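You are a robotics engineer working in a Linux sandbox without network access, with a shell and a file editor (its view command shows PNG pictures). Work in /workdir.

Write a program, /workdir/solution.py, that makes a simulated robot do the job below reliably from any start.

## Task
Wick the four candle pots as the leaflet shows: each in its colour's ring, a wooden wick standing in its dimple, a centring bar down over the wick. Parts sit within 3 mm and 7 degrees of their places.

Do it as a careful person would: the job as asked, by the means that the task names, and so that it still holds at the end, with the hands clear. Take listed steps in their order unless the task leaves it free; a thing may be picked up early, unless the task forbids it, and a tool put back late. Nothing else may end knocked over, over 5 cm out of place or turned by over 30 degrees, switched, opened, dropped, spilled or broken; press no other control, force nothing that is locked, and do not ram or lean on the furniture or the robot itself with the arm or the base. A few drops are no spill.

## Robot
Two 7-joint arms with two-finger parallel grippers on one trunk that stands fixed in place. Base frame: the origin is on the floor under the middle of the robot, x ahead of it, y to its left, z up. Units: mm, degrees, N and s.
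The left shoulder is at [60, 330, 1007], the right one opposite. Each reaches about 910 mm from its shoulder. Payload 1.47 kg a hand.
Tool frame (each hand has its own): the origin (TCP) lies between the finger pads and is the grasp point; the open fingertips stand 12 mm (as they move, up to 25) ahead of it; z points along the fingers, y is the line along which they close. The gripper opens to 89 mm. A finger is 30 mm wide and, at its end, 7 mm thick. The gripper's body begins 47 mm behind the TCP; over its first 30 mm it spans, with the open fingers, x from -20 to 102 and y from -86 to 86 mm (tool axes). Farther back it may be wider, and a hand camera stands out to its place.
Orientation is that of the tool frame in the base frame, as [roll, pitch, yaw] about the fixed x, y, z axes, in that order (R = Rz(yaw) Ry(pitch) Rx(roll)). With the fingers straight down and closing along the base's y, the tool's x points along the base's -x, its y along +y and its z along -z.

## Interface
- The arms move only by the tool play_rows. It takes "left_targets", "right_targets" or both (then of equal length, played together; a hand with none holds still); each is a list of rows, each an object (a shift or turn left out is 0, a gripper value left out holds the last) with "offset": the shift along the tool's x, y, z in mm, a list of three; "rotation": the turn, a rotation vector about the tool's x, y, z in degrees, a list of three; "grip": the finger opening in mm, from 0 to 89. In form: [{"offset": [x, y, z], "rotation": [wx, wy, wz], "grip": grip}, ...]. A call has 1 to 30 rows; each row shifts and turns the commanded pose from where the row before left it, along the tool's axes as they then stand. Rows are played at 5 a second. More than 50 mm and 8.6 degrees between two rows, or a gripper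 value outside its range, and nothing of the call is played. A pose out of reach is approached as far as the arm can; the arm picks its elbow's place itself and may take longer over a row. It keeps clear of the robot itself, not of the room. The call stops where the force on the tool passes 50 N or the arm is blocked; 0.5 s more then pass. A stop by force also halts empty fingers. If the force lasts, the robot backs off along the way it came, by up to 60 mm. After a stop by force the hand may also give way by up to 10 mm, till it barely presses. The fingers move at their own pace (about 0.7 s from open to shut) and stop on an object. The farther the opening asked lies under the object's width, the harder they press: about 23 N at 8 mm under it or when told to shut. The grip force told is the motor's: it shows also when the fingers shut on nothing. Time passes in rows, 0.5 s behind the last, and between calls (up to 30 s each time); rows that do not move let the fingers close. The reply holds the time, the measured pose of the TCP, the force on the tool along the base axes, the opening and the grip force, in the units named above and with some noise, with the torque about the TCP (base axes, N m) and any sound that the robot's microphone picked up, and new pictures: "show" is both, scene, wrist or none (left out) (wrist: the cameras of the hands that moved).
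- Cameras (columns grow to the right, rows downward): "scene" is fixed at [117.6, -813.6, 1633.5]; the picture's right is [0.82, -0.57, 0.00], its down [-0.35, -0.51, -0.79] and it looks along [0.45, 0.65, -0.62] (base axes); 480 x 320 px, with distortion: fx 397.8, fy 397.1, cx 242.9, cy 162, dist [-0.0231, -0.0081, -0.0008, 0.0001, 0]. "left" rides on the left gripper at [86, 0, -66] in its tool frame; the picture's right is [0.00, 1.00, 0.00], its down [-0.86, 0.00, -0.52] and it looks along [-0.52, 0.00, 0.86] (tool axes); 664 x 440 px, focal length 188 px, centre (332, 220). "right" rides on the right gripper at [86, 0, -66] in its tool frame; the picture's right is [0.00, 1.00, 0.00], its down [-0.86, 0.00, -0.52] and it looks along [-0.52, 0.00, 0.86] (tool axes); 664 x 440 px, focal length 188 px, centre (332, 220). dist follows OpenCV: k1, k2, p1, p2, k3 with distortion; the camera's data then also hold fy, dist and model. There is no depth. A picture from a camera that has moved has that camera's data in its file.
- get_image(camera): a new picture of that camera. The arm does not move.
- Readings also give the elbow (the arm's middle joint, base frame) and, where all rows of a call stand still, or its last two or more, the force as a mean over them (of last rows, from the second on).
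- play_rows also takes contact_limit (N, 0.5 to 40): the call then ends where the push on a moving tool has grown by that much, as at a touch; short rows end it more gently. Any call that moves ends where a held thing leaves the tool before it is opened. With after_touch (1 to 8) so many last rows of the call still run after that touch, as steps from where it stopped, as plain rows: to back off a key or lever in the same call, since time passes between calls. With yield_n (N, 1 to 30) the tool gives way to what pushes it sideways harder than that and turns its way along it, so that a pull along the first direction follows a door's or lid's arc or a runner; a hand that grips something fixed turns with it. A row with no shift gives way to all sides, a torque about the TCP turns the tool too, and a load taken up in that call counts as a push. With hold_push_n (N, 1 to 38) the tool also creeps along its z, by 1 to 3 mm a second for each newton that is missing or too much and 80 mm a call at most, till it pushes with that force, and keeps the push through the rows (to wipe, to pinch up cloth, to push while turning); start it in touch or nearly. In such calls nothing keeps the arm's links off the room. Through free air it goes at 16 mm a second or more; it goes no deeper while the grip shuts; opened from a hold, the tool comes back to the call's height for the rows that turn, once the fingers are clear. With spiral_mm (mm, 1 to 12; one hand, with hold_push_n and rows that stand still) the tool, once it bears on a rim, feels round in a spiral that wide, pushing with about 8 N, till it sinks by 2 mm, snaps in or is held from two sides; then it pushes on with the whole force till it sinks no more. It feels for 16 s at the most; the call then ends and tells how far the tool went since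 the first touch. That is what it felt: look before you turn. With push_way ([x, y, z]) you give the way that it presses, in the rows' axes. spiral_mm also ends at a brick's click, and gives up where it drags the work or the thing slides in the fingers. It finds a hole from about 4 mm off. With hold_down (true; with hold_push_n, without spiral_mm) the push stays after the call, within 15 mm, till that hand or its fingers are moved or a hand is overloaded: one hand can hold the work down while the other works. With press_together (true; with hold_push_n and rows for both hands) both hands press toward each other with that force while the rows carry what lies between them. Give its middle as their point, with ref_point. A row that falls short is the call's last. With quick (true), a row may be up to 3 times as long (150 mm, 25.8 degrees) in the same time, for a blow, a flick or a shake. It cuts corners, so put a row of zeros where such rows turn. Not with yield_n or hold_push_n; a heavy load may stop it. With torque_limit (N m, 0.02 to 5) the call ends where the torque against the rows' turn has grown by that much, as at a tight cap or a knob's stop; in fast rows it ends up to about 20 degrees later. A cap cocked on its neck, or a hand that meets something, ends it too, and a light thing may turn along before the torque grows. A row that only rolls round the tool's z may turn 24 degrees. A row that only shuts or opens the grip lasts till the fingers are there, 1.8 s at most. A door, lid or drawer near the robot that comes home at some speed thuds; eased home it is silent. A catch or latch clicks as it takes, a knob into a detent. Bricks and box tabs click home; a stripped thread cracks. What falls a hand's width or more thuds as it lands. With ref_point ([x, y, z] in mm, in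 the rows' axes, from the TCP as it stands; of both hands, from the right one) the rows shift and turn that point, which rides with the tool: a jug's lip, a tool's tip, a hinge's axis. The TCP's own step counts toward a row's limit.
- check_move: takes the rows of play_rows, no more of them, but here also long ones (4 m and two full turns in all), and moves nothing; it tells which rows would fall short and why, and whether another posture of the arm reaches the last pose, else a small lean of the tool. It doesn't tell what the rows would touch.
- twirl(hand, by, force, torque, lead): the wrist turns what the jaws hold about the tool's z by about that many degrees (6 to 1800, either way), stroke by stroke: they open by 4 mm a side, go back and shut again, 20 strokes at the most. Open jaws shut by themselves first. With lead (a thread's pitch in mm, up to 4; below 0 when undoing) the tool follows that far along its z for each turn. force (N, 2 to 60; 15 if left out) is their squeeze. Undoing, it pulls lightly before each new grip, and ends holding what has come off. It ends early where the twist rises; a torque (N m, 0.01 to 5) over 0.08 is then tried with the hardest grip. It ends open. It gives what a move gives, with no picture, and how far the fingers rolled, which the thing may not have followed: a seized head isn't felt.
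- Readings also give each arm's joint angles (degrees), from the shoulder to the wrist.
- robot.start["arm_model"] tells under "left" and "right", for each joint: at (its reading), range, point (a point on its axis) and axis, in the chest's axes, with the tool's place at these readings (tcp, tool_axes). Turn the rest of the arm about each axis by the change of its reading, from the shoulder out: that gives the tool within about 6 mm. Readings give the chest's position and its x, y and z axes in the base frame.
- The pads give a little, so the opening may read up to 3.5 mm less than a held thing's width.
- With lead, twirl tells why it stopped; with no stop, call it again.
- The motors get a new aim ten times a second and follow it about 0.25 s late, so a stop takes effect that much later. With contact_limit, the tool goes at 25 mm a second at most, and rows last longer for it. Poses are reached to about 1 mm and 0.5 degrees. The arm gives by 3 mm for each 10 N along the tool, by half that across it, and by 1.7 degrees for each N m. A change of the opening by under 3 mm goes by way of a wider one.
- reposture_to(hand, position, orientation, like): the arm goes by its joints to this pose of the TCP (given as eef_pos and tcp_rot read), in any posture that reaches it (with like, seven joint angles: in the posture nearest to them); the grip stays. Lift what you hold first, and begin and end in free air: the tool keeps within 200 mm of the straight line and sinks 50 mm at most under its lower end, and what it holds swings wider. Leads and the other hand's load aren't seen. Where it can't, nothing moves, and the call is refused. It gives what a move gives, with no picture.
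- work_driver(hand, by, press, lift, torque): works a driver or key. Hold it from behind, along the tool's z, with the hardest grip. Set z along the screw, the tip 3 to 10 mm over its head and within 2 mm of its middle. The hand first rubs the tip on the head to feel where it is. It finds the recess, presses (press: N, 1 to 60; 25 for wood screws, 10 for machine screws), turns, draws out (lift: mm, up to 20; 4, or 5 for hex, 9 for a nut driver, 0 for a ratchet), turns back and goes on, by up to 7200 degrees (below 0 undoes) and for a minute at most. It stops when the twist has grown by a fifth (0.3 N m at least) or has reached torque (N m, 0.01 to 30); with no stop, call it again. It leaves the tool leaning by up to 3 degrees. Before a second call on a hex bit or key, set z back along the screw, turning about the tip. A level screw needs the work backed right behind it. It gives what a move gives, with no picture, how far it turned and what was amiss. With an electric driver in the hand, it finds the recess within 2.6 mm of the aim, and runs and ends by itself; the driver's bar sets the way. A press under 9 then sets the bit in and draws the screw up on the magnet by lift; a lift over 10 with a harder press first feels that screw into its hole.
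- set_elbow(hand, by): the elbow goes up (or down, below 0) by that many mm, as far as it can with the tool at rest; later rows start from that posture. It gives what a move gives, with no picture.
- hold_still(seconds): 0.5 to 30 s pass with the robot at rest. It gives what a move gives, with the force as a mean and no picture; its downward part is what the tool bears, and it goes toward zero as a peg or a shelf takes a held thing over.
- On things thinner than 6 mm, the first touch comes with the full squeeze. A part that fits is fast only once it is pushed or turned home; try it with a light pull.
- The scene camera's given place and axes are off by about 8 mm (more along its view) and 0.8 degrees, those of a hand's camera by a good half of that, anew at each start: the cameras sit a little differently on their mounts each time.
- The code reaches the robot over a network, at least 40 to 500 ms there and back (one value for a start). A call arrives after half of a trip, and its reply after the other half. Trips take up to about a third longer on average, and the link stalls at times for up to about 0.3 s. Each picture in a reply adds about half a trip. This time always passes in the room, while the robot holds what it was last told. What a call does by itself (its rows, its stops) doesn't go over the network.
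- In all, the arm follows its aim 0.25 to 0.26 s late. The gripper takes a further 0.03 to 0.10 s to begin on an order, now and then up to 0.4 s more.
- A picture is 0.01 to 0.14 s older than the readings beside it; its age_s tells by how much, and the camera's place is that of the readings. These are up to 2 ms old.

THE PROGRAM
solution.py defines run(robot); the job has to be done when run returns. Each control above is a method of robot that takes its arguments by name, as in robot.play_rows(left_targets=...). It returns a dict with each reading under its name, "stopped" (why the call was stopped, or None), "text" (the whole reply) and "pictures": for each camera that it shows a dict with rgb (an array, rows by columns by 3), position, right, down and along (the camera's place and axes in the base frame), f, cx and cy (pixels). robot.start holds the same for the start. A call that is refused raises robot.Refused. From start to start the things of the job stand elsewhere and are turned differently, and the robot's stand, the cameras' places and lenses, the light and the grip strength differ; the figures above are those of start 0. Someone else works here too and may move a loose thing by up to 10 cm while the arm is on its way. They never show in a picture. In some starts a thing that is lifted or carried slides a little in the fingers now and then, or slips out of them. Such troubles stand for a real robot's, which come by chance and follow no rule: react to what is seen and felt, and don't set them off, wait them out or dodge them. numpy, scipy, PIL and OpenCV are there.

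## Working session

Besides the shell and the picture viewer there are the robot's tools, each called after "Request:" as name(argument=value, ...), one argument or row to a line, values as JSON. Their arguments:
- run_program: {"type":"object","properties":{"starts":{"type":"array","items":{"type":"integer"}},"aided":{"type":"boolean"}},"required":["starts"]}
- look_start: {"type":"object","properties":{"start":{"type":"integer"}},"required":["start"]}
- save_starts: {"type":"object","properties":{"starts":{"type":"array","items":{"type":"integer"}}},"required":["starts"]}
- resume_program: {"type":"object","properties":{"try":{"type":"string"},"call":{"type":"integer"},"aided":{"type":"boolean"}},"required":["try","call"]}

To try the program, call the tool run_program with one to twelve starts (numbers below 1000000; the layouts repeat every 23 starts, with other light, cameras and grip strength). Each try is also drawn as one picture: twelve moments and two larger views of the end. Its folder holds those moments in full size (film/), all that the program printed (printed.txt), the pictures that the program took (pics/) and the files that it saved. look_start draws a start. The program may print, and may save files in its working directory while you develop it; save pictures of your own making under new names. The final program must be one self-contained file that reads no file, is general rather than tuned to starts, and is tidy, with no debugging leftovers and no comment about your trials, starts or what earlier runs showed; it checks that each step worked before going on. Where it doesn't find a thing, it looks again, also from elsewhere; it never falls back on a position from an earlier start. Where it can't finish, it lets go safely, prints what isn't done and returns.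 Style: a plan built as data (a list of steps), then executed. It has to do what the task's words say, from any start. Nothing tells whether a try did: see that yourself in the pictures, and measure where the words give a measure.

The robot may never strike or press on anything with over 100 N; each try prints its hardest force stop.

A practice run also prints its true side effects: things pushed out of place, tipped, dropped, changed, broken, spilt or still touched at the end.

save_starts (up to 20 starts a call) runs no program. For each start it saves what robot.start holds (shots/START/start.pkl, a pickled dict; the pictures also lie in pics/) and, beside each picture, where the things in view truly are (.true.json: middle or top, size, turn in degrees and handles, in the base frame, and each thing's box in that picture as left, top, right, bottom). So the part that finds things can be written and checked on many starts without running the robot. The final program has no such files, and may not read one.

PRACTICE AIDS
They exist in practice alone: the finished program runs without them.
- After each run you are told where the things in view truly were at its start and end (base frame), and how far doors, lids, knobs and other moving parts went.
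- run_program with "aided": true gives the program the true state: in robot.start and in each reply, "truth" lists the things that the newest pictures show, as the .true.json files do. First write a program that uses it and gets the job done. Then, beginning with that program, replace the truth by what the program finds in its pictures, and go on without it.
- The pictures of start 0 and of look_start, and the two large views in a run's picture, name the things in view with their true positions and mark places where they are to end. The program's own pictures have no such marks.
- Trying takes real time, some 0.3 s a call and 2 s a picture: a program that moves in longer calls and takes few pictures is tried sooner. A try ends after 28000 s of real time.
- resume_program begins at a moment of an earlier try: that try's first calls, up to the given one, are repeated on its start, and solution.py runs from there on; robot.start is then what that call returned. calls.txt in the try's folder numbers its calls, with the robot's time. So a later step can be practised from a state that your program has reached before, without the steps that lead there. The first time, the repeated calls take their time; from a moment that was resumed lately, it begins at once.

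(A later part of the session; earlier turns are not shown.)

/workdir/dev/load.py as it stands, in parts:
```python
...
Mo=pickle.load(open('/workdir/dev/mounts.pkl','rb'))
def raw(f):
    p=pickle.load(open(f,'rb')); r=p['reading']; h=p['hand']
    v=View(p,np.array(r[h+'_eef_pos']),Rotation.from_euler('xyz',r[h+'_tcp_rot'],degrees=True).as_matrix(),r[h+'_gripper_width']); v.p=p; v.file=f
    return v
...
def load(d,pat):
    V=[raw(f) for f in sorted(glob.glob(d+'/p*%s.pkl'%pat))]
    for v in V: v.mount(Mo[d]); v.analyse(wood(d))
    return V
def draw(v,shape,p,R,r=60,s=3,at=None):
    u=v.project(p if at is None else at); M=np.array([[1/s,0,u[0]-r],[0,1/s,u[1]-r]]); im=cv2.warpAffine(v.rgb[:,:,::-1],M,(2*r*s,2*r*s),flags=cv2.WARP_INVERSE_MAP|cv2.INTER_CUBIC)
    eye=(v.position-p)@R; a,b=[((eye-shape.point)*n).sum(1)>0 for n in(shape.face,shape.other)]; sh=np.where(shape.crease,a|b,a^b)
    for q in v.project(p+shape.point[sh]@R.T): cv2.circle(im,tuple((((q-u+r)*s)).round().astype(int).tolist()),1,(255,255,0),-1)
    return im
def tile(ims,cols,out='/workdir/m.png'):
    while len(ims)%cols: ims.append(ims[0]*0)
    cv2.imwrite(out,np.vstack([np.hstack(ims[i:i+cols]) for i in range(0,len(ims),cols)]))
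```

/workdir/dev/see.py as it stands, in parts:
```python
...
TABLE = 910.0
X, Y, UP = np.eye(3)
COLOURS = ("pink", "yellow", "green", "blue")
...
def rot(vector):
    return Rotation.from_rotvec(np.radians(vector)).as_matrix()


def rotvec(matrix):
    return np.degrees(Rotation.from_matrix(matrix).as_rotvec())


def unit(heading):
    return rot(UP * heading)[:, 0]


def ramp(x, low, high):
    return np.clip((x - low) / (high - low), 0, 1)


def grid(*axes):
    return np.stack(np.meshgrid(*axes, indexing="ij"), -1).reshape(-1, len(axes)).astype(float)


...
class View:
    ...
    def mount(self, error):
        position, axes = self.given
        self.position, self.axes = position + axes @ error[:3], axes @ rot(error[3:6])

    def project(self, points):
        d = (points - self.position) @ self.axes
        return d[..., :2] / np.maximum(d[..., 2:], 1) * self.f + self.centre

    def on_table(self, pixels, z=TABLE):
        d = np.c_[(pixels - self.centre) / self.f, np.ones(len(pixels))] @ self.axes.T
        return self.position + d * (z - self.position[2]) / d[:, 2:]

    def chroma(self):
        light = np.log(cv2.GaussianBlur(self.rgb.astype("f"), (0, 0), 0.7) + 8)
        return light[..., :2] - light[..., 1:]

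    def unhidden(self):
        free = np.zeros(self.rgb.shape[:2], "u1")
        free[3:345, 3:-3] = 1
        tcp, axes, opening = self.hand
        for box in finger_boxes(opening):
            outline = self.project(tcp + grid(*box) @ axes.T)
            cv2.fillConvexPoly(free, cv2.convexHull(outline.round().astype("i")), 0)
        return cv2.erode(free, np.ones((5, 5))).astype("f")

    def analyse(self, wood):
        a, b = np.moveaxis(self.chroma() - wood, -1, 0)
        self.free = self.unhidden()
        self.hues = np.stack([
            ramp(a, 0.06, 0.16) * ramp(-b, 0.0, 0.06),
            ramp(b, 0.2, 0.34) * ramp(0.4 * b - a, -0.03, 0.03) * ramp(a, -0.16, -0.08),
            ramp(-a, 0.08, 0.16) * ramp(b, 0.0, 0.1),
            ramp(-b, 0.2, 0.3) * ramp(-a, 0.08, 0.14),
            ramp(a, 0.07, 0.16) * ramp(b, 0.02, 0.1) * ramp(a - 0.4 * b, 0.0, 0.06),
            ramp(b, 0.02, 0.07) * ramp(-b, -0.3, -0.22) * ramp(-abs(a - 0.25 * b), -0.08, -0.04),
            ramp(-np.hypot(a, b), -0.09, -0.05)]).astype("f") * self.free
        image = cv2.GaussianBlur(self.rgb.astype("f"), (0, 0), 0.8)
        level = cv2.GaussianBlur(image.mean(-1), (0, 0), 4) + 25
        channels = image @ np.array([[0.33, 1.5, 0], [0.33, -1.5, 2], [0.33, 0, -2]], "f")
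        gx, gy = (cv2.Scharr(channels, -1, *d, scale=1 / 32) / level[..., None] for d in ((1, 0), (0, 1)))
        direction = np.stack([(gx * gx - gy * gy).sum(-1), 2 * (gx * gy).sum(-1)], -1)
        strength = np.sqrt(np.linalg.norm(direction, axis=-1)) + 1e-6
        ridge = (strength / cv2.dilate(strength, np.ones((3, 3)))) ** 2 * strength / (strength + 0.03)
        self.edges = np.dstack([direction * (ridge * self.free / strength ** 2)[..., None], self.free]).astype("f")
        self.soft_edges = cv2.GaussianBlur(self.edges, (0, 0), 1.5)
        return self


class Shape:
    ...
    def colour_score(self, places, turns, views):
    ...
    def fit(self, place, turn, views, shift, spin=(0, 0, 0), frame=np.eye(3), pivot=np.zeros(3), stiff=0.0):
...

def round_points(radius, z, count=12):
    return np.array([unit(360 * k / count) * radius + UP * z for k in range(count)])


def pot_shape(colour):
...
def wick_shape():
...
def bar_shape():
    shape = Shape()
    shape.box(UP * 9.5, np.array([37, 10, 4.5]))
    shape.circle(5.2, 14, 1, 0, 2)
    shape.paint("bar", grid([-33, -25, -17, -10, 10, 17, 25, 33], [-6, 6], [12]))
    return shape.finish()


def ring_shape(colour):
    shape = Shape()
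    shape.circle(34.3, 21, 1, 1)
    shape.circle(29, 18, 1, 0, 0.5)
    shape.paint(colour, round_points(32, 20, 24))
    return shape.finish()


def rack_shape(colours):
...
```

View /workdir/m.png

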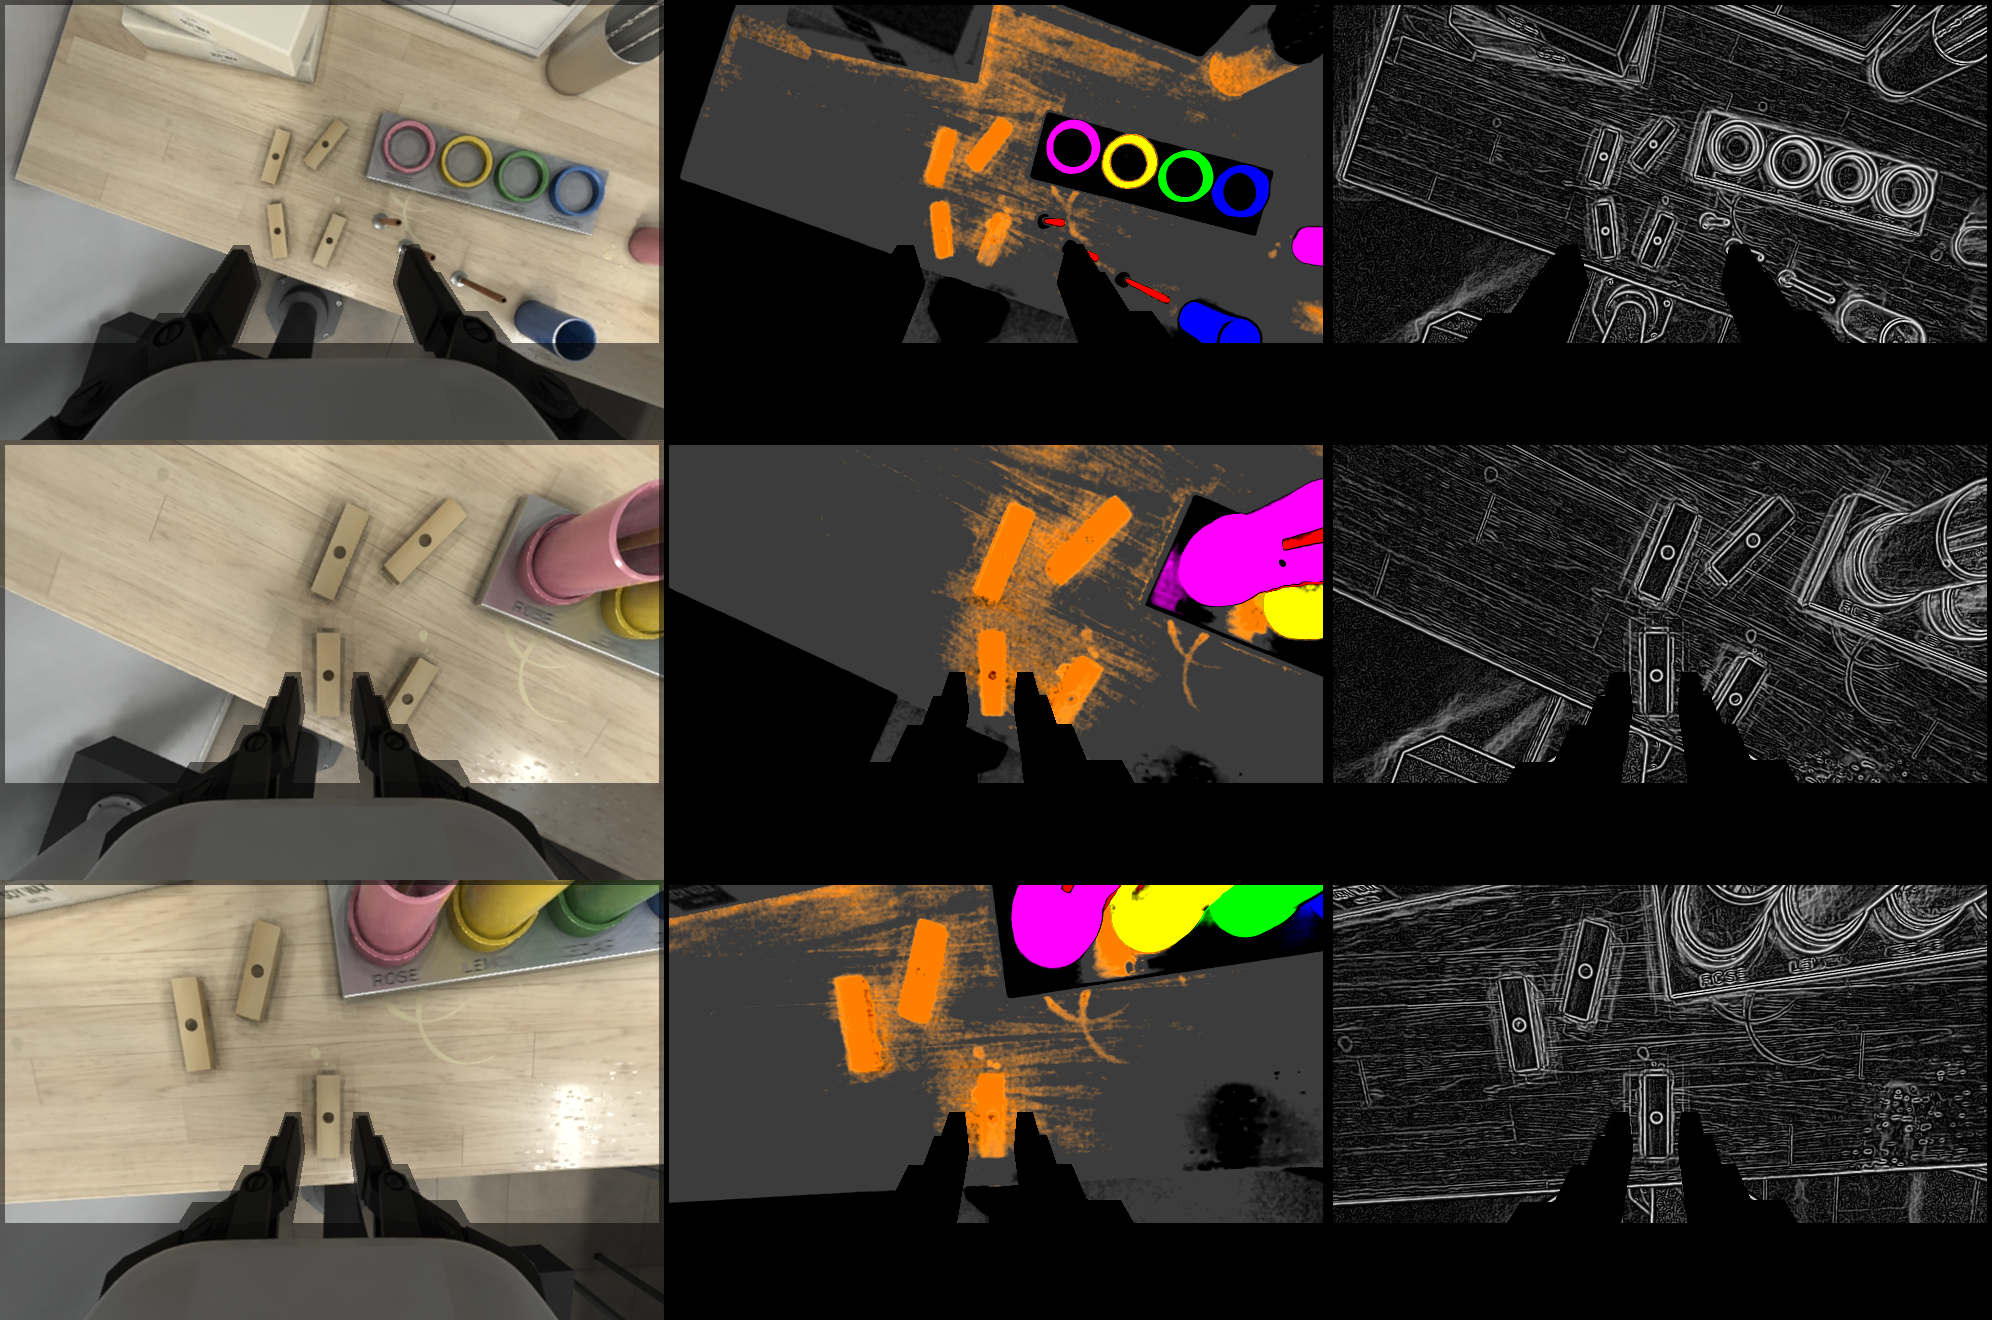

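```bash
cd /workdir/dev && python - <<'E'
s=open('see.py').read()
s=s.replace("""        self.free = self.unhidden()
""","""        around = cv2.medianBlur((ramp(b, 0, 0.051) * 255).astype("u1"), 81) / 5000
        self.free = self.unhidden()
""").replace("ramp(b, 0.02, 0.07) * ramp(-b, -0.3","ramp(b - around, 0.02, 0.07) * ramp(-b, -0.3")
open('see.py','w').write(s)
E
cat > t2.py <<'E'
from load import *
SH={c:pot_shape(c) for c in COLOURS}; SH['wick']=wick_shape(); SH['bar']=bar_shape(); SH['rack']=rack_shape(COLOURS)
def tpose(t):
    n=t['name']; k='wick' if n=='wooden wick' else 'bar' if 'bar' in n else 'rack' if 'rack' in n else n.split()[0] if 'pot' in n else None
    if k is None: return None,None,None
    p=np.array([*t['centre'][:2],t['foot_top_z'][0]]); R=rot(UP*t['yaw'])
    if k=='rack': p=p+5*unit(t['yaw']+90)
    return k,p,R
if __name__=='__main__':
  rng=np.random.default_rng(1)
  for d in Mo:
    V=load(d,'survey'); out={}; t0=time.time()
    for t in V[-1].p['truth']:
        k,p,R=tpose(t)
        if k is None: continue
        vs=[v for v in V if np.linalg.norm(v.position[:2]-p[:2])<230]
        q,Q,e,c=SH[k].fit(p+np.r_[rng.uniform(-4,4,2),0],rot(UP*3)@R,vs,(7,7,3),(0,0,10 if k in('bar','rack') else 0))
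        out.setdefault('pot' if k in COLOURS else k,[]).append(np.r_[q-p,rotvec(Q@R.T)[2],e,c])
    print(d[-8:],round(time.time()-t0,1))
    for k,x in out.items(): x=np.array(x); print('  ',k,'mean',x.mean(0),'sd',x.std(0)[:4],'min',x.min(0)[4:])
E
python t2.py
```

```text
7_start0 2.2
   bar mean [-0.32  0.57  0.45  0.01  0.53  0.81] sd [0.17 0.26 0.39 0.43] min [0.48 0.53]
   wick mean [-0.24  0.49  0.99  3.    0.5   1.  ] sd [0.26 0.12 0.11 0.  ] min [0.49 1.  ]
   pot mean [-0.56 -0.28  0.58  3.    0.63  1.  ] sd [0.21 0.22 0.5  0.  ] min [0.61 0.99]
   rack mean [-0.37  0.11  0.63 -0.    0.77  1.  ] sd [0. 0. 0. 0.] min [0.77 1.  ]
_start12 1.7
   pot mean [-0.17 -0.02  0.22  3.    0.6   0.99] sd [0.15 0.26 0.81 0.  ] min [0.58 0.97]
   wick mean [ 0.24  0.55 -0.12  3.    0.47  0.99] sd [0.17 0.13 0.26 0.  ] min [0.45 0.96]
   bar mean [ 0.33  0.59 -1.17 -0.23  0.53  0.87] sd [0.79 0.22 0.65 0.43] min [0.5  0.58]
   rack mean [-0.07  0.07 -0.04  0.37  0.75  1.  ] sd [0. 0. 0. 0.] min [0.75 1.  ]
_start15 2.0
   pot mean [-0.25 -0.25  0.41  3.    0.62  1.  ] sd [0.17 0.51 0.79 0.  ] min [0.58 0.99]
   bar mean [0.32 0.13 0.14 0.06 0.56 0.85] sd [0.22 0.34 0.58 0.2 ] min [0.53 0.56]
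   wick mean [ 0.36 -0.12  0.46  3.    0.49  1.  ] sd [0.33 0.12 0.1  0.  ] min [0.47 0.99]
   rack mean [-0.26 -0.16  0.44  0.41  0.76  1.  ] sd [0. 0. 0. 0.] min [0.76 1.  ]
8_start2 2.0
   pot mean [-0.45 -0.64 -0.01  3.    0.61  0.99] sd [0.32 0.25 0.57 0.  ] min [0.59 0.98]
   rack mean [-0.8   0.05 -0.08  0.21  0.77  1.  ] sd [0. 0. 0. 0.] min [0.77 1.  ]
   bar mean [-0.55  0.04 -0.54 -0.23  0.54  0.87] sd [0.24 0.27 0.71 0.4 ] min [0.49 0.53]
   wick mean [-0.28 -0.12  0.05  3.    0.44  0.97] sd [0.36 0.39 0.17 0.  ] min [0.4  0.87]
_start21 1.9
   pot mean [-0.5  -0.18  0.16  3.    0.61  0.98] sd [0.41 0.2  0.12 0.  ] min [0.59 0.94]
   rack mean [-0.07  0.62  0.33  0.41  0.76  1.  ] sd [0. 0. 0. 0.] min [0.76 1.  ]
   wick mean [-0.42  0.3   0.23  3.    0.5   1.  ] sd [0.27 0.35 0.15 0.  ] min [0.48 1.  ]
   bar mean [-0.44  0.32  0.88  0.23  0.57  0.84] sd [0.5  0.59 0.84 0.43] min [0.56 0.57]
8_start5 2.0
   pot mean [-0.77 -0.54  1.65  3.    0.62  0.99] sd [0.29 0.4  0.44 0.  ] min [0.59 0.96]
   rack mean [-0.84 -0.03  1.    0.1   0.76  1.  ] sd [0. 0. 0. 0.] min [0.76 1.  ]
   wick mean [-0.61 -0.14  1.05  3.    0.5   0.98] sd [0.18 0.3  0.13 0.  ] min [0.46 0.93]
   bar mean [-0.44  0.34 -0.39  0.22  0.55  0.88] sd [0.47 0.26 1.36 0.42] min [0.52 0.61]
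8_start7 1.8
   bar mean [-0.61 -0.12  0.64 -0.18  0.58  0.84] sd [0.21 0.37 0.89 0.26] min [0.58 0.5 ]
   pot mean [-0.84 -0.55  0.82  3.    0.62  1.  ] sd [0.28 0.29 0.35 0.  ] min [0.59 0.99]
   wick mean [-0.55  0.12  0.6   3.    0.48  1.  ] sd [0.28 0.2  0.25 0.  ] min [0.46 1.  ]
   rack mean [-0.48 -0.42  0.69  0.04  0.76  1.  ] sd [0. 0. 0. 0.] min [0.76 1.  ]
```

```bash
cd /workdir/dev && cat >> see.py <<'E'


def calibrate(views):
    sift, features = cv2.SIFT_create(1200, contrastThreshold=0.005), []
    for view in views:
        xs, ys = np.arange(500, 860, 0.7), np.arange(-300, 300, 0.7) + view.position[1]
        table = grid(xs, ys, [TABLE]).reshape(len(xs), len(ys), 3)
        pixels = view.project(table).astype("f")
        flat = cv2.remap(cv2.cvtColor(view.rgb, cv2.COLOR_RGB2GRAY), pixels, None, cv2.INTER_CUBIC)
        wood = view.unhidden() * (np.linalg.norm(view.chroma() - view.wood(), axis=-1) < 0.07)
        usable = cv2.erode((cv2.remap(wood, pixels, None, cv2.INTER_LINEAR) > 0.5).astype("u1"), np.ones((15, 15)))
        keys, looks = sift.detectAndCompute(flat, usable)
        places = table[0, 0] + np.array([[key.pt[1], key.pt[0], 0] for key in keys]).reshape(-1, 3) * 0.7
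        features.append((view, places, looks))
    pairs = []
    for (a, at_a, looks_a), (b, at_b, looks_b) in itertools.combinations([f for f in features if len(f[1]) > 1], 2):
        found = [(m.queryIdx, m.trainIdx) for m, second in cv2.BFMatcher().knnMatch(looks_a, looks_b, k=2)
                 if m.distance < 0.75 * second.distance and np.linalg.norm(at_a[m.queryIdx] - at_b[m.trainIdx]) < 30]
        if found:
            i, j = np.transpose(found)
            pairs.append((a, a.project(at_a[i]), b, b.project(at_b[j])))

    def mismatch(error):
        for view in views:
            view.mount(error)
        return np.concatenate([(a.on_table(pa) - b.on_table(pb))[:, :2].ravel() for a, pa, b, pb in pairs])

    error = np.zeros(6)
    for scale in (3, 1, 0.4):
        error = least_squares(mismatch, error, loss="cauchy", f_scale=scale).x
    return error, mismatch(error)
E
python - <<'E'
s=open('see.py').read()
s="import itertools\n\n"+s
s=s.replace("    def unhidden(self):","""    def wood(self):
        return np.median(self.chroma()[:240].reshape(-1, 2), 0)

    def unhidden(self):""")
open('see.py','w').write(s)
E
cp mounts.pkl mounts_free.pkl; cat > t3.py <<'E'
from load import *
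out={}
for d in Mo:
    V=[raw(f) for f in sorted(glob.glob(d+'/p*survey.pkl'))]; t=time.time()
    m,r=calibrate(V); out[d]=m; print(d[-8:],m,len(r)//2,np.median(abs(r)).round(2),round(time.time()-t,1), 'was',Mo[d])
pickle.dump(out,open('mounts.pkl','wb'))
E
python t3.py; python t2.py | grep -v sd.xx | cut -c1-60
```

```text
7_start0 [-2.96 -0.15  4.48  0.28  0.41  0.09] 157 0.34 1.6 was [ -2.69   0.35   3.65   0.36   0.35   0.07 910.9 ]
_start12 [ 7.65 -3.15 -2.21 -0.4   0.01 -0.24] 555 0.62 1.6 was [  7.82  -3.11  -2.61  -0.39  -0.01  -0.26 910.53]
_start15 [ 1.78  5.42 -1.35  0.07  0.64  0.12] 348 0.33 1.6 was [  1.9    5.16  -2.26   0.04   0.64   0.12 911.08]
8_start2 [ 2.04 -0.67  3.66 -0.11 -0.27  0.08] 600 0.33 1.6 was [  2.04  -0.54   3.1   -0.1   -0.25   0.08 910.73]
_start21 [ 1.93 -1.28  1.74  0.28 -0.18 -0.44] 67 0.44 1.6 was [  1.31  -1.7    0.6    0.17  -0.04  -0.42 910.65]
8_start5 [-0.21 -1.25  7.44 -0.36  0.13 -0.07] 354 0.33 1.6 was [ -0.32  -0.68   6.02  -0.29   0.16  -0.03 911.52]
8_start7 [-0.04 -0.32 -2.19 -0.13  0.14 -0.4 ] 126 0.31 1.6 was [ -0.4    0.21  -2.91  -0.04   0.21  -0.39 910.86]
7_start0 1.7
   bar mean [-0.18  0.74 -0.86  0.05  0.52  0.81] sd [0.27 0
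   wick mean [-0.16  0.55  0.16  3.    0.5   1.  ] sd [0.27 
   pot mean [-0.35 -0.32 -0.41  3.    0.63  1.  ] sd [0.18 0
   rack mean [-0.27  0.11 -0.19 -0.    0.77  1.  ] sd [0. 0.
_start12 1.3
   pot mean [-0.18 -0.   -0.26  3.    0.6   0.99] sd [0.15 0
   wick mean [ 0.21  0.61 -0.54  3.    0.47  0.99] sd [0.16 
   bar mean [ 0.25  0.64 -1.67 -0.23  0.53  0.87] sd [0.66 0
   rack mean [-0.12  0.11 -0.44  0.37  0.75  1.  ] sd [0. 0.
_start15 1.6
   pot mean [-0.34 -0.1  -0.67  3.    0.62  1.  ] sd [0.21 0
   bar mean [ 0.11  0.25 -1.14  0.06  0.56  0.85] sd [0.27 0
   wick mean [ 0.36 -0.17 -0.1   3.    0.49  1.  ] sd [0.49 
   rack mean [-0.38 -0.11 -0.38  0.44  0.75  1.  ] sd [0. 0.
8_start2 1.5
   pot mean [-0.32 -0.61 -0.55  3.    0.62  0.99] sd [0.34 0
   rack mean [-0.78  0.07 -0.6   0.2   0.77  1.  ] sd [0. 0.
   bar mean [-0.45  0.17 -1.14 -0.15  0.54  0.86] sd [0.23 0
   wick mean [-0.18 -0.07 -0.4   3.    0.44  0.96] sd [0.32 
_start21 1.7
   pot mean [-0.47 -0.16 -1.27  3.    0.6   0.99] sd [0.41 0
   rack mean [-0.16  0.75 -0.6   0.38  0.75  1.  ] sd [0. 0.
   wick mean [-0.3   0.26 -0.31  3.    0.5   1.  ] sd [0.37 
   bar mean [-0.35  0.4  -0.22  0.26  0.57  0.84] sd [0.55 0
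8_start5 1.8
   pot mean [-0.44 -0.63 -0.05  3.    0.62  0.99] sd [0.29 0
   rack mean [-0.62  0.08 -0.47  0.15  0.75  1.  ] sd [0. 0.
   wick mean [-0.42 -0.16 -0.31  3.    0.5   0.98] sd [0.14 
   bar mean [-0.27  0.47 -1.8   0.29  0.55  0.88] sd [0.62 0
8_start7 1.6
   bar mean [-0.51 -0.08 -0.27 -0.17  0.58  0.84] sd [0.17 0
   pot mean [-0.66 -0.66 -0.08  3.    0.62  1.  ] sd [0.32 0
   wick mean [-0.53  0.11 -0.12  3.    0.48  1.  ] sd [0.17 
   rack mean [-0.36 -0.44 -0.19  0.01  0.76  1.  ] sd [0. 0.
```

```bash
cd /workdir/dev && sed -i 's/cv2.SIFT_create(1200, contrastThreshold=0.005)/cv2.SIFT_create(3000, contrastThreshold=0.004)/; s/keys, looks = sift.detectAndCompute(flat, usable)/keys, looks = sift.detectAndCompute(cv2.GaussianBlur(flat, (0, 0), 1.3), usable)/' see.py && python t3.py && cat > t4.py <<'E'
from t2 import *
for d in Mo:
    if d[-2:] not in('12','t5'): continue
    V=load(d,'survey'); t=[t for t in V[-1].p['truth'] if 'rack' in t['name']][0]; k,p,R=tpose(t)
    for v in V:
        q,Q,e,c=SH[k].fit(p,R,[v],(5,5,3),(0,0,3)); print(d[-3:],v.p['age_s'],v.p['f'],q-p,rotvec(Q@R.T)[2].round(2),round(float(e),2))
E
python t4.py
```

```text
7_start0 [-2.82  0.44  4.48  0.39  0.36  0.09] 1559 0.3 2.5 was [-2.96 -0.15  4.48  0.28  0.41  0.09]
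_start12 [ 7.8  -3.12 -2.21 -0.4  -0.02 -0.25] 847 0.67 1.8 was [ 7.65 -3.15 -2.21 -0.4   0.01 -0.24]
_start15 [ 1.74  5.47 -1.37  0.08  0.65  0.13] 970 0.34 2.1 was [ 1.78  5.42 -1.35  0.07  0.64  0.12]
8_start2 [ 1.94 -0.72  3.61 -0.13 -0.24  0.09] 886 0.36 1.6 was [ 2.04 -0.67  3.66 -0.11 -0.27  0.08]
_start21 [ 1.3  -1.67  1.1   0.18 -0.05 -0.39] 1657 0.28 1.8 was [ 1.93 -1.28  1.74  0.28 -0.18 -0.44]
8_start5 [-0.34 -0.86  7.41 -0.3   0.15 -0.06] 1543 0.34 2.0 was [-0.21 -1.25  7.44 -0.36  0.13 -0.07]
8_start7 [-0.25  0.27 -2.23 -0.01  0.17 -0.41] 1575 0.33 2.0 was [-0.04 -0.32 -2.19 -0.13  0.14 -0.4 ]
t12 0.083 188.0 [ 0.06 -0.13 -0.41] 0.3 0.67
t12 0.082 188.0 [-0.32 -0.47  0.32] 0.52 0.71
t12 0.095 188.0 [-0.18  1.07 -0.07] 0.71 0.74
t12 0.095 188.0 [-0.1  -0.02 -0.51] 0.33 0.77
t12 0.072 188.0 [ 0.18  0.16 -0.56] 0.3 0.77
t12 0.086 188.0 [-0.15 -0.16 -0.55] 0.31 0.78
t12 0.086 188.0 [ 0.02 -0.25 -0.61] 0.3 0.73
t12 0.075 188.0 [-0.2   0.14 -0.13] 0.19 0.74
rt5 0.109 188.0 [-0.71  0.53 -0.15] 0.1 0.69
rt5 0.134 188.0 [-1.06  0.09 -0.29] 0.23 0.73
rt5 0.106 188.0 [-1.02 -0.24 -0.13] 0.11 0.75
rt5 0.136 188.0 [-0.97  0.23  0.06] 0.23 0.76
rt5 0.133 188.0 [-0.64 -0.04 -0.24] 0.11 0.78
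rt5 0.11 188.0 [-1.06  0.03 -0.22] 0.03 0.77
rt5 0.116 188.0 [-0.73 -0.64 -0.73] 0.11 0.74
rt5 0.13 188.0 [-0.16 -0.07 -0.74] 0.15 0.73
```

```bash
cd /workdir/dev && python - <<'E'
s=open('see.py').read()
s=s.replace('''

def round_points''','''
    def search(self, views, low, high, rests, count):
        spots = grid(np.arange(low[0], high[0], 4), np.arange(low[1], high[1], 4), [TABLE])
        spots = spots[sum(view.sees(spots + UP * 20) for view in views) >= min(2, len(views))]
        found = []
        for turn, height, yaws in rests:
            middle = self.skin.mean(0)
            turns = [rot(UP * yaw) @ turn for yaw in yaws]
            starts = np.array([spots + UP * height - t @ middle * [1, 1, 0] for t in turns])
            values = np.array([self.colour_score(p, t[None], views) for p, t in zip(starts, turns)])
            for _ in range(count):
                k, i = np.unravel_index(values.argmax(), values.shape)
                if values[k, i] < 0.3:
                    break
                values[:, np.linalg.norm(spots - spots[i], axis=1) < 22] = 0
                near = sorted(views, key=lambda view: np.linalg.norm(view.position - spots[i]))[:4]
                found.append(self.fit(starts[k, i], turns[k], near, (12, 12, 0), (0, 0, 25 * (len(yaws) > 1)), pivot=middle))
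        return sorted(found, key=lambda f: -f[2] - 0.25 * f[3])


def round_points''')
s=s.replace("    def wood(self):",'''    def sees(self, points):
        u, v = self.project(points).round().astype(int).T
        return self.free[v.clip(0, self.free.shape[0] - 1), u.clip(0, self.free.shape[1] - 1)]

    def wood(self):''')
open('see.py','w').write(s)
E
cat > t5.py <<'E'
from t2 import *
I=np.eye(3)
for d in Mo:
    V=load(d,'survey'); T=[tpose(t) for t in V[-1].p['truth']]; t0=time.time(); print(d[-8:])
    for k,sh,n in [(c,SH[c],3) for c in COLOURS]+[('wick',SH['wick'],7),('bar',SH['bar'],10)]+[('ring '+c,ring_shape(c),3) for c in COLOURS]:
        F=sh.search(V,(470,-680),(880,330),[(I,0,np.arange(0,180,15) if k=='bar' else [0])],n)
        s=''
        for p,R,e,c in F[:6]:
            err=min([np.linalg.norm(p-q) for kk,q,_ in T if kk==k]+[999])
            s+=' %s%.2f/%.2f'%('*' if err<2 else '~' if err<30 else '',e,c)+('' if err<30 or e<.3 else str(p[:2].round()))
        print('  ',k,s,end='\n' if k in('blue','bar','ring blue') else '')
    print('  t',round(time.time()-t0,1))
E
python t5.py
```

```text
7_start0
   pink  *0.64/1.00 ~0.34/0.92 ~0.18/0.85   yellow  *0.67/1.00 ~0.27/0.74 ~0.08/0.67   green  *0.60/1.00 0.10/0.96 0.08/0.94   blue  *0.62/0.99 ~0.19/0.56 ~0.13/0.76
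   wick  *0.50/1.00 *0.48/1.00 *0.48/1.00 *0.48/1.00 ~0.10/0.59   bar  *0.54/0.94 *0.52/1.00 *0.55/0.78 *0.51/0.46 ~0.29/0.86 ~0.27/0.83
   ring pink  0.73/1.00[657. -26.] 0.24/0.75 0.15/0.62   ring yellow  0.81/1.00[ 676. -104.] 0.29/0.62 0.20/0.68   ring green  0.76/1.00[ 695. -181.] 0.18/0.95 0.14/0.95   ring blue  0.76/1.00[ 714. -259.] 0.27/0.45 0.21/0.45
  t 9.4
_start12
   pink  *0.61/1.00 ~0.41/0.99 ~0.16/0.78   yellow  *0.64/1.00 ~0.17/0.74 ~0.20/0.64   green  *0.58/1.00 0.11/0.95 0.06/0.96   blue  *0.63/0.98 ~0.17/0.67 ~0.12/0.68
   wick  *0.49/0.96 *0.47/1.00 *0.46/1.00 *0.46/1.00 ~0.15/0.41   bar  *0.53/1.00 *0.49/1.00 *0.52/0.84 *0.47/0.56 ~0.28/0.88 ~0.27/0.87
   ring pink  0.74/1.00[674. -47.] 0.28/0.71 0.14/0.57   ring yellow  0.78/1.00[ 694. -124.] 0.30/0.66[ 616. -525.] 0.23/0.49   ring green  0.74/1.00[ 714. -201.] 0.19/0.96 0.13/0.95   ring blue  0.75/1.00[ 733. -279.] 0.22/0.43 0.11/0.49
  t 10.7
_start15
   pink  *0.61/1.00 ~0.37/0.98 ~0.14/0.79   yellow  *0.65/1.00 ~0.25/0.67 ~0.13/0.67   green  *0.56/1.00 0.11/0.95 0.08/0.93   blue  *0.65/0.99 ~0.31/0.88 ~0.20/0.59
   wick  *0.48/1.00 *0.48/1.00 *0.48/0.99 *0.46/1.00   bar  *0.58/0.95 *0.54/0.94 *0.52/0.93 *0.55/0.65 ~0.36/0.93 ~0.30/0.76
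   ring pink  0.73/1.00[710. -27.] 0.24/0.67 0.16/0.62   ring yellow  0.78/1.00[ 718. -107.] 0.32/0.63[ 602. -524.] 0.24/0.59   ring green  0.74/1.00[ 725. -186.] 0.18/0.94 0.13/0.96   ring blue  0.75/1.00[ 733. -266.] 0.30/0.63[ 534. -304.] 0.11/0.56
  t 9.0
8_start2
   pink  *0.61/1.00 ~0.26/0.80 ~0.20/0.83   yellow  *0.61/0.94 ~0.24/0.69 ~0.19/0.77   green  *0.58/1.00 0.12/0.91 0.08/0.94   blue  *0.60/0.98 ~0.22/0.69 ~0.16/0.69
   wick  *0.45/1.00 *0.44/1.00 *0.46/0.86 *0.40/1.00   bar  *0.52/0.96 *0.51/0.98 *0.50/0.97 *0.58/0.60 ~0.30/0.88 ~0.28/0.90
   ring pink  0.74/1.00[669. -42.] 0.26/0.70 0.15/0.60   ring yellow  0.80/1.00[ 674. -122.] 0.20/0.54 0.18/0.56   ring green  0.76/1.00[ 678. -202.] 0.18/0.96 0.13/0.96   ring blue  0.75/1.00[ 683. -281.] 0.28/0.44 0.19/0.42
  t 8.0
_start21
   pink  *0.60/1.00 ~0.22/0.84 ~0.12/0.82   yellow  *0.59/0.94 ~0.13/0.67 ~0.13/0.66   green  *0.59/1.00 0.10/0.94 0.06/0.95   blue  *0.57/0.97 ~0.17/0.73 ~0.17/0.65
   wick  *0.52/1.00 *0.50/1.00 *0.50/1.00 *0.49/1.00 ~0.09/0.50   bar  *0.55/0.98 *0.53/0.98 *0.56/0.80 ~0.29/0.79 ~0.27/0.82 ~0.27/0.81
   ring pink  0.71/1.00[747. -47.] 0.28/0.67 0.14/0.57   ring yellow  0.79/1.00[ 718. -122.] 0.24/0.58 0.18/0.58   ring green  0.75/1.00[ 690. -197.] 0.15/0.94 0.15/0.94   ring blue  0.75/1.00[ 662. -271.] 0.22/0.43 0.15/0.37
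  t 9.2
8_start5
   pink  *0.64/1.00 ~0.24/0.85 ~0.23/0.89   yellow  *0.65/1.00 ~0.22/0.77 ~0.19/0.68   green  *0.59/1.00 0.10/0.90 0.08/0.94   blue  *0.61/0.93 ~0.25/0.74 ~0.17/0.81
   wick  *0.51/1.00 *0.51/1.00 *0.50/0.90 *0.45/1.00 ~0.13/0.85   bar  *0.55/0.96 *0.54/0.99 *0.54/0.97 *0.55/0.64 ~0.29/0.91 ~0.29/0.85
   ring pink  0.72/1.00[689. -34.] 0.22/0.75 0.10/0.62   ring yellow  0.78/1.00[ 706. -112.] 0.26/0.61 0.09/0.52   ring green  0.76/1.00[ 722. -190.] 0.18/0.96 0.13/0.96   ring blue  0.76/1.00[ 739. -268.] 0.23/0.45 0.13/0.51
  t 8.2
8_start7
   pink  *0.61/1.00 ~0.37/0.98 ~0.18/0.84   yellow  *0.63/1.00 ~0.23/0.63 ~0.16/0.71   green  *0.57/0.99 0.11/0.86 0.08/0.92   blue  *0.64/0.99 ~0.18/0.60 ~0.12/0.76
   wick  *0.50/1.00 *0.49/1.00 *0.48/1.00 *0.46/1.00 ~0.18/0.65 ~0.06/0.58   bar  *0.59/0.90 *0.57/1.00 *0.57/0.98 *0.54/0.54 ~0.31/0.87 ~0.30/0.85
   ring pink  0.73/1.00[670. -45.] 0.22/0.72 0.13/0.66   ring yellow  0.79/1.00[ 707. -117.] 0.25/0.61 0.13/0.48   ring green  0.75/1.00[ 743. -188.] 0.16/0.95 0.13/0.95   ring blue  0.74/1.00[ 780. -259.] 0.28/0.47 0.17/0.49
  t 7.3
```

```bash
cd /workdir/dev && python - <<'E'
s=open('see.py').read()
s=s.replace("around = cv2.medianBlur((ramp(b, 0, 0.051) * 255).astype(\"u1\"), 81) / 5000","around = cv2.medianBlur((ramp(b, -0.03, 0.055) * 255).astype(\"u1\"), 81) / 3000 - 0.03")
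s=s.replace("""pivot=middle))
""","""pivot=middle))
                place, axes, edge, _ = found[-1]
                if edge > 0.38:
                    body = place + self.skin @ axes.T
                    values[:, np.linalg.norm(spots[:, None, :2] - body[:, :2], axis=-1).min(1) < 14] = 0
""")
open('see.py','w').write(s)
E
python t5.py | grep -o "bar .*"; cat > t6.py <<'E'
from t2 import *
rng=np.random.default_rng(1); I=np.eye(3)
out={}; bad=[]
for d in Mo:
  for kind in ('pot','wick','bar'):
    for tag in ('pre','lift','hover','done'):
      for v in load(d,kind+'_'+tag):
        tcp,A,w=v.hand
        T=[(t,)+tpose(t) for t in v.p['truth'] if (kind in t['name'] and t['name']!='candle wick')]
        t,k,p,R=min(T,key=lambda t:np.linalg.norm(t[2][:2]-tcp[:2]))
        if t['tilt']>2: continue
        H={'pot':50,'wick':72,'bar':14}[kind]; p[2]=t['centre'][2]-H/2
        if tag in('pre','done'):
            q,Q,e,c=SH[k].fit(p+np.r_[rng.uniform(-4,4,2),0],R,[v],(8,8,0),(0,0,8*(kind=='bar')))
            x=np.r_[q-p,rotvec(Q@R.T)[2],e,c]
        else:
            F=rot(UP*np.degrees(np.arctan2(-A[0,1]*-1,-A[1,1]))); F=np.stack([np.cross(-A[:,1],UP),-A[:,1],UP],1)
            piv=UP*{'pot':36,'wick':60,'bar':10}[kind]
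            q,Q,e,c=SH[k].fit(p,R,[v],(8,1.5,8),(0,12,0),frame=F,pivot=piv,stiff=0.03)
            x=np.r_[(q-p)@F,(rotvec(Q@R.T)@F)[1],e,c]
        out.setdefault(kind+tag,[]).append(x)
        if np.hypot(*x[:2])>1.8 or abs(x[3])>2.5 or e<.3: bad.append((draw(v,SH[k],q,Q,70,2,q+UP*H/2),v.file[-26:],x))
for k,x in out.items(): x=np.array(x); print(k,len(x),'mean',x.mean(0),'sd',x.std(0)[:4],'min',x.min(0)[4:])
for b in bad[:21]: print(b[1:])
print(len(bad)); tile([b[0] for b in bad[:21]],7)
E
python t6.py
```

```text
bar  *0.54/0.94 *0.52/1.00 *0.55/0.78 *0.51/0.50 ~0.08/0.84 0.15/0.51
bar  *0.53/1.00 *0.49/1.00 *0.52/0.84 *0.47/0.60 0.15/0.53 0.08/0.58
bar  *0.58/0.97 *0.54/0.95 *0.52/0.93 *0.55/0.66 0.14/0.79 0.14/0.72
bar  *0.52/0.96 *0.51/0.98 *0.50/0.97 *0.58/0.62 ~0.11/0.84 0.16/0.52
bar  *0.55/0.98 *0.53/0.98 *0.56/0.78 *0.57/0.63 ~0.05/0.72 ~0.05/0.72
bar  *0.55/0.97 *0.54/0.99 *0.54/0.97 *0.55/0.66 0.12/0.98 0.11/0.88
bar  *0.59/0.90 *0.57/1.00 *0.57/0.98 *0.54/0.55 0.18/0.53 0.10/0.48Traceback (most recent call last):
  File "/workdir/dev/t6.py", line 10, in <module>
    t,k,p,R=min(T,key=lambda t:np.linalg.norm(t[2][:2]-tcp[:2]))
            ~~~^^^^^^^^^^^^^^^^^^^^^^^^^^^^^^^^^^^^^^^^^^^^^^^^^
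  File "/workdir/dev/t6.py", line 10, in <lambda>
    t,k,p,R=min(T,key=lambda t:np.linalg.norm(t[2][:2]-tcp[:2]))
                                              ~~~~^^^^
TypeError: 'NoneType' object is not subscriptable
```

View /workdir/m.png

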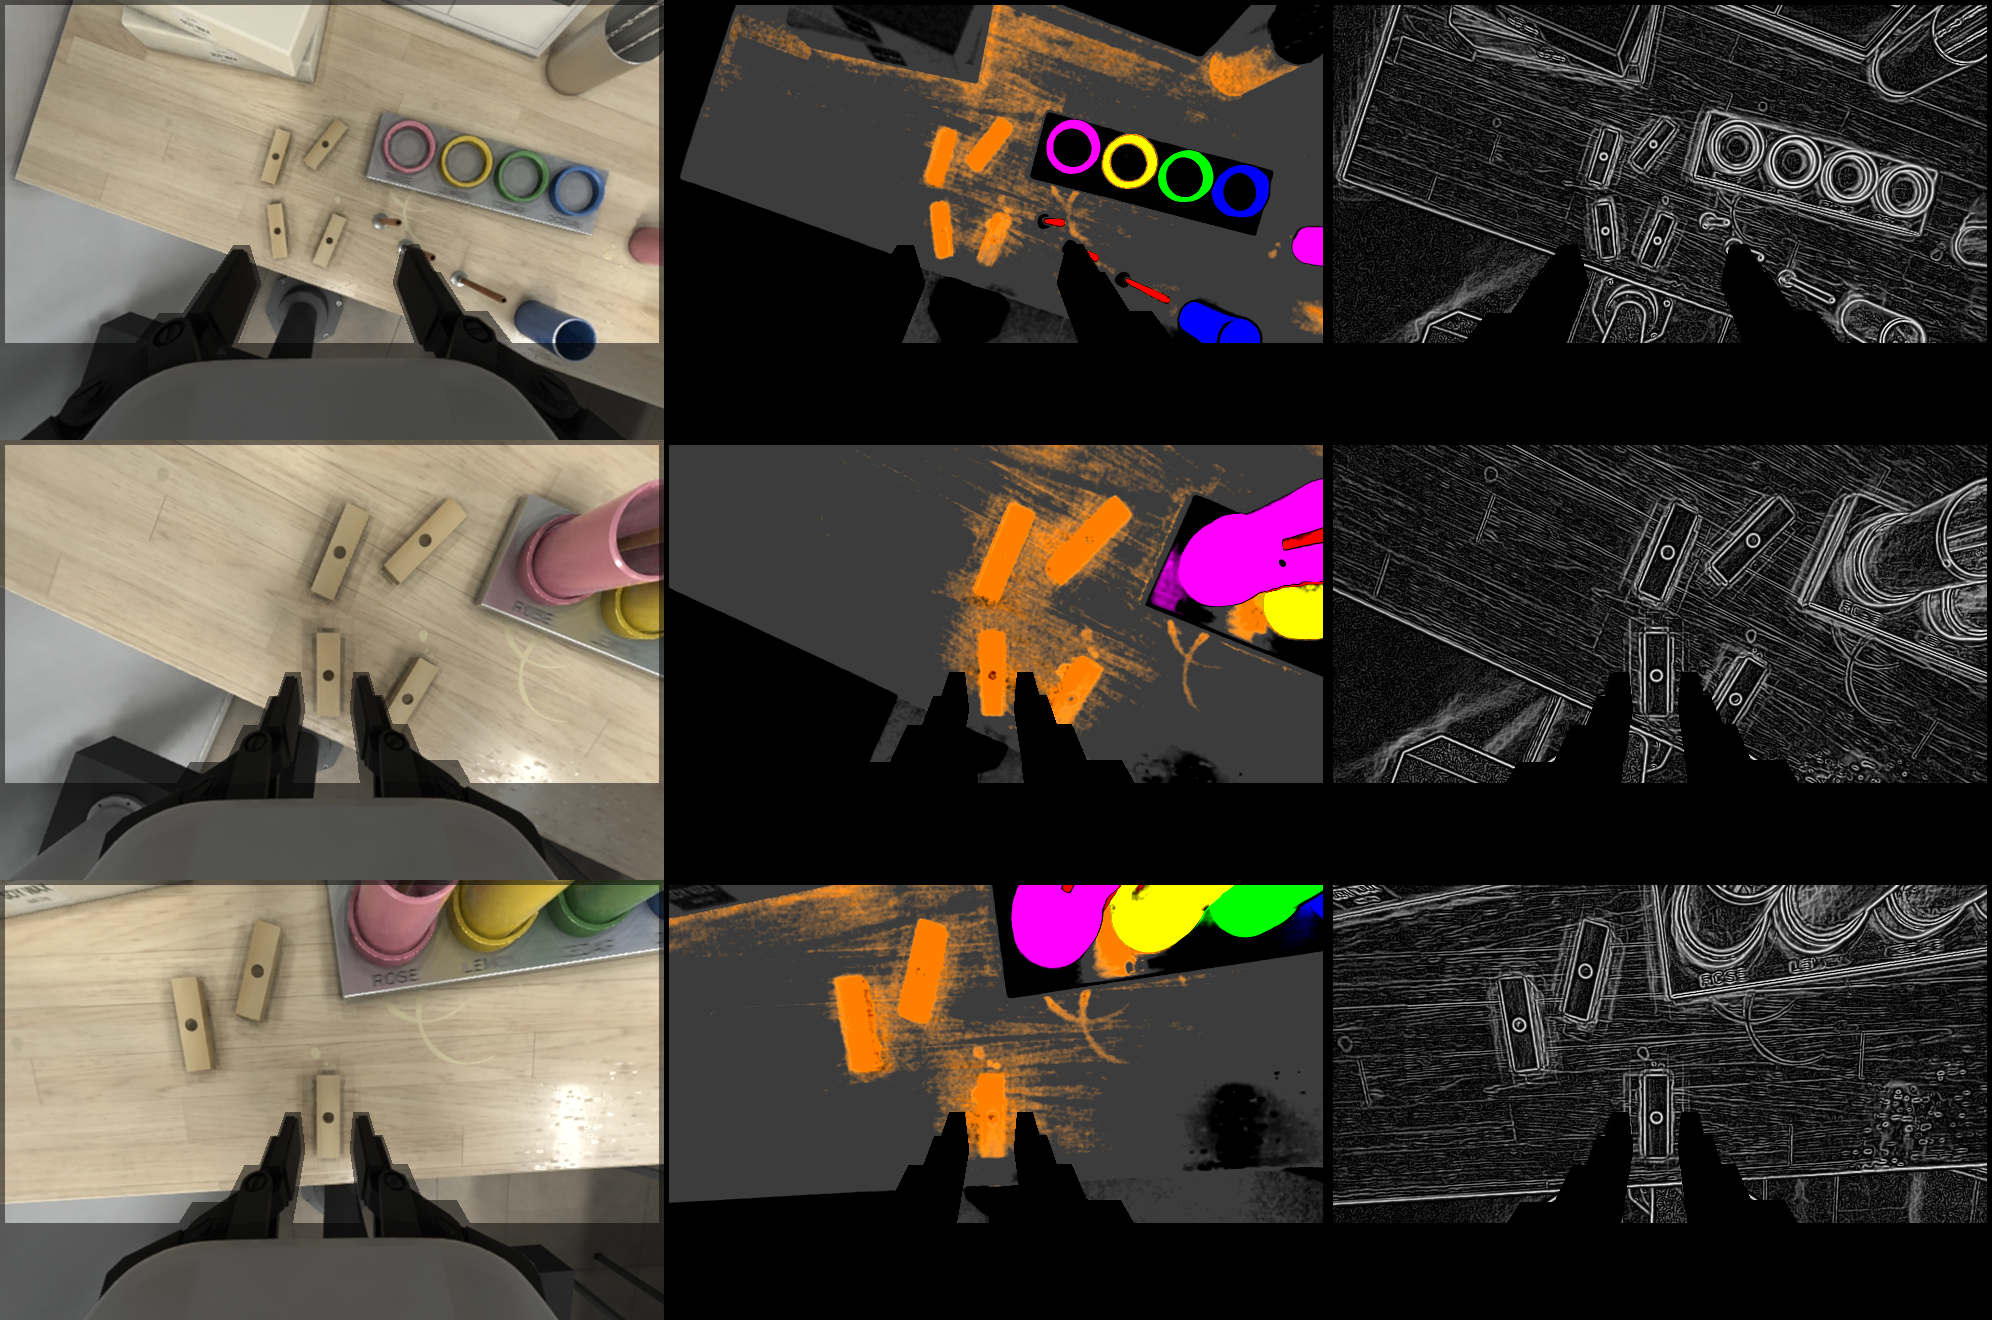

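```bash
cd /workdir/dev && sed -i "s/if (kind in t\['name'\] and t\['name'\]!='candle wick')\]/if (kind in t['name'] and tpose(t)[0])]/" t6.py && python t6.py
```

```text
potpre 29 mean [-0.19 -0.37  0.    0.    0.61  1.  ] sd [0.35 0.31 0.   0.  ] min [0.57 1.  ]
potlift 28 mean [-0.06  0.19 -0.57 -0.15  0.61  1.  ] sd [0.41 0.41 0.43 0.34] min [0.56 1.  ]
pothover 28 mean [ 0.37  0.06 -0.55 -0.62  0.56  1.  ] sd [0.6  0.35 0.45 0.46] min [0.48 0.98]
potdone 28 mean [ 0.16 -0.24  0.    0.    0.51  1.  ] sd [0.42 0.46 0.   0.  ] min [0.46 0.98]
wickpre 28 mean [-0.31  0.16  0.    0.    0.46  1.  ] sd [0.35 0.38 0.   0.  ] min [0.39 0.97]
wicklift 28 mean [-0.34  0.12  0.47  1.    0.38  1.  ] sd [0.5  0.38 1.28 1.78] min [0.32 1.  ]
wickhover 28 mean [ 0.58 -0.01  2.08  0.48  0.43  0.99] sd [0.51 0.32 0.87 0.34] min [0.4  0.84]
wickdone 27 mean [-0.43 -0.01  0.    0.    0.33  0.49] sd [0.48 0.39 0.   0.  ] min [0.27 0.09]
barpre 27 mean [-0.23  0.19  0.   -0.09  0.63  0.82] sd [0.48 0.36 0.   0.31] min [0.59 0.47]
barlift 27 mean [-0.14  0.06 -0.2   0.43  0.47  0.85] sd [0.78 0.47 1.45 1.02] min [0.39 0.62]
barhover 26 mean [0.34 0.16 0.38 0.55 0.52 0.94] sd [0.73 0.54 1.16 1.41] min [0.44 0.88]
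bardone 22 mean [-0.37 -0.18  0.    0.02  0.57  0.92] sd [0.41 0.38 0.   0.29] min [0.5  0.69]
('start12/p014_pot_hover.pkl', array([ 2.25,  0.16, -0.51, -2.05,  0.5 ,  1.  ]))
('start12/p027_wick_done.pkl', array([-0.38, -0.24,  0.  ,  0.  ,  0.28,  0.4 ]))
('start12/p031_wick_done.pkl', array([0.27, 0.35, 0.  , 0.  , 0.27, 0.99]))
('start12/p042_bar_hover.pkl', array([ 1.78, -0.76,  2.42, -0.96,  0.55,  1.  ]))
('start12/p054_bar_hover.pkl', array([ 0.06, -0.57,  0.27,  3.43,  0.47,  0.91]))
('start15/p038_wick_lift.pkl', array([-0.41, -0.25, -1.19,  5.92,  0.41,  1.  ]))
('_start15/p054_bar_lift.pkl', array([-1.99,  0.18, -4.2 ,  3.76,  0.48,  0.73]))
('_start2/p027_wick_done.pkl', array([-0.71,  0.01,  0.  ,  0.  ,  0.29,  0.4 ]))
('start21/p033_wick_lift.pkl', array([-0.61, -0.01, -1.53,  5.2 ,  0.37,  1.  ]))
('start21/p037_wick_lift.pkl', array([-0.61,  0.75,  1.76,  6.5 ,  0.35,  1.  ]))
('start21/p054_bar_hover.pkl', array([-0.72,  0.46, -1.93,  3.73,  0.6 ,  0.9 ]))
('start21/p060_bar_hover.pkl', array([ 1.81,  0.6 ,  2.61, -1.41,  0.46,  0.88]))
('8_start5/p053_bar_lift.pkl', array([-1.83,  0.09, -2.13,  1.87,  0.44,  0.72]))
('_start7/p031_wick_done.pkl', array([-0.66, -0.56,  0.  ,  0.  ,  0.28,  1.  ]))
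('_start7/p042_bar_hover.pkl', array([-0.26, -0.39, -1.12,  3.62,  0.5 ,  1.  ]))
15
```

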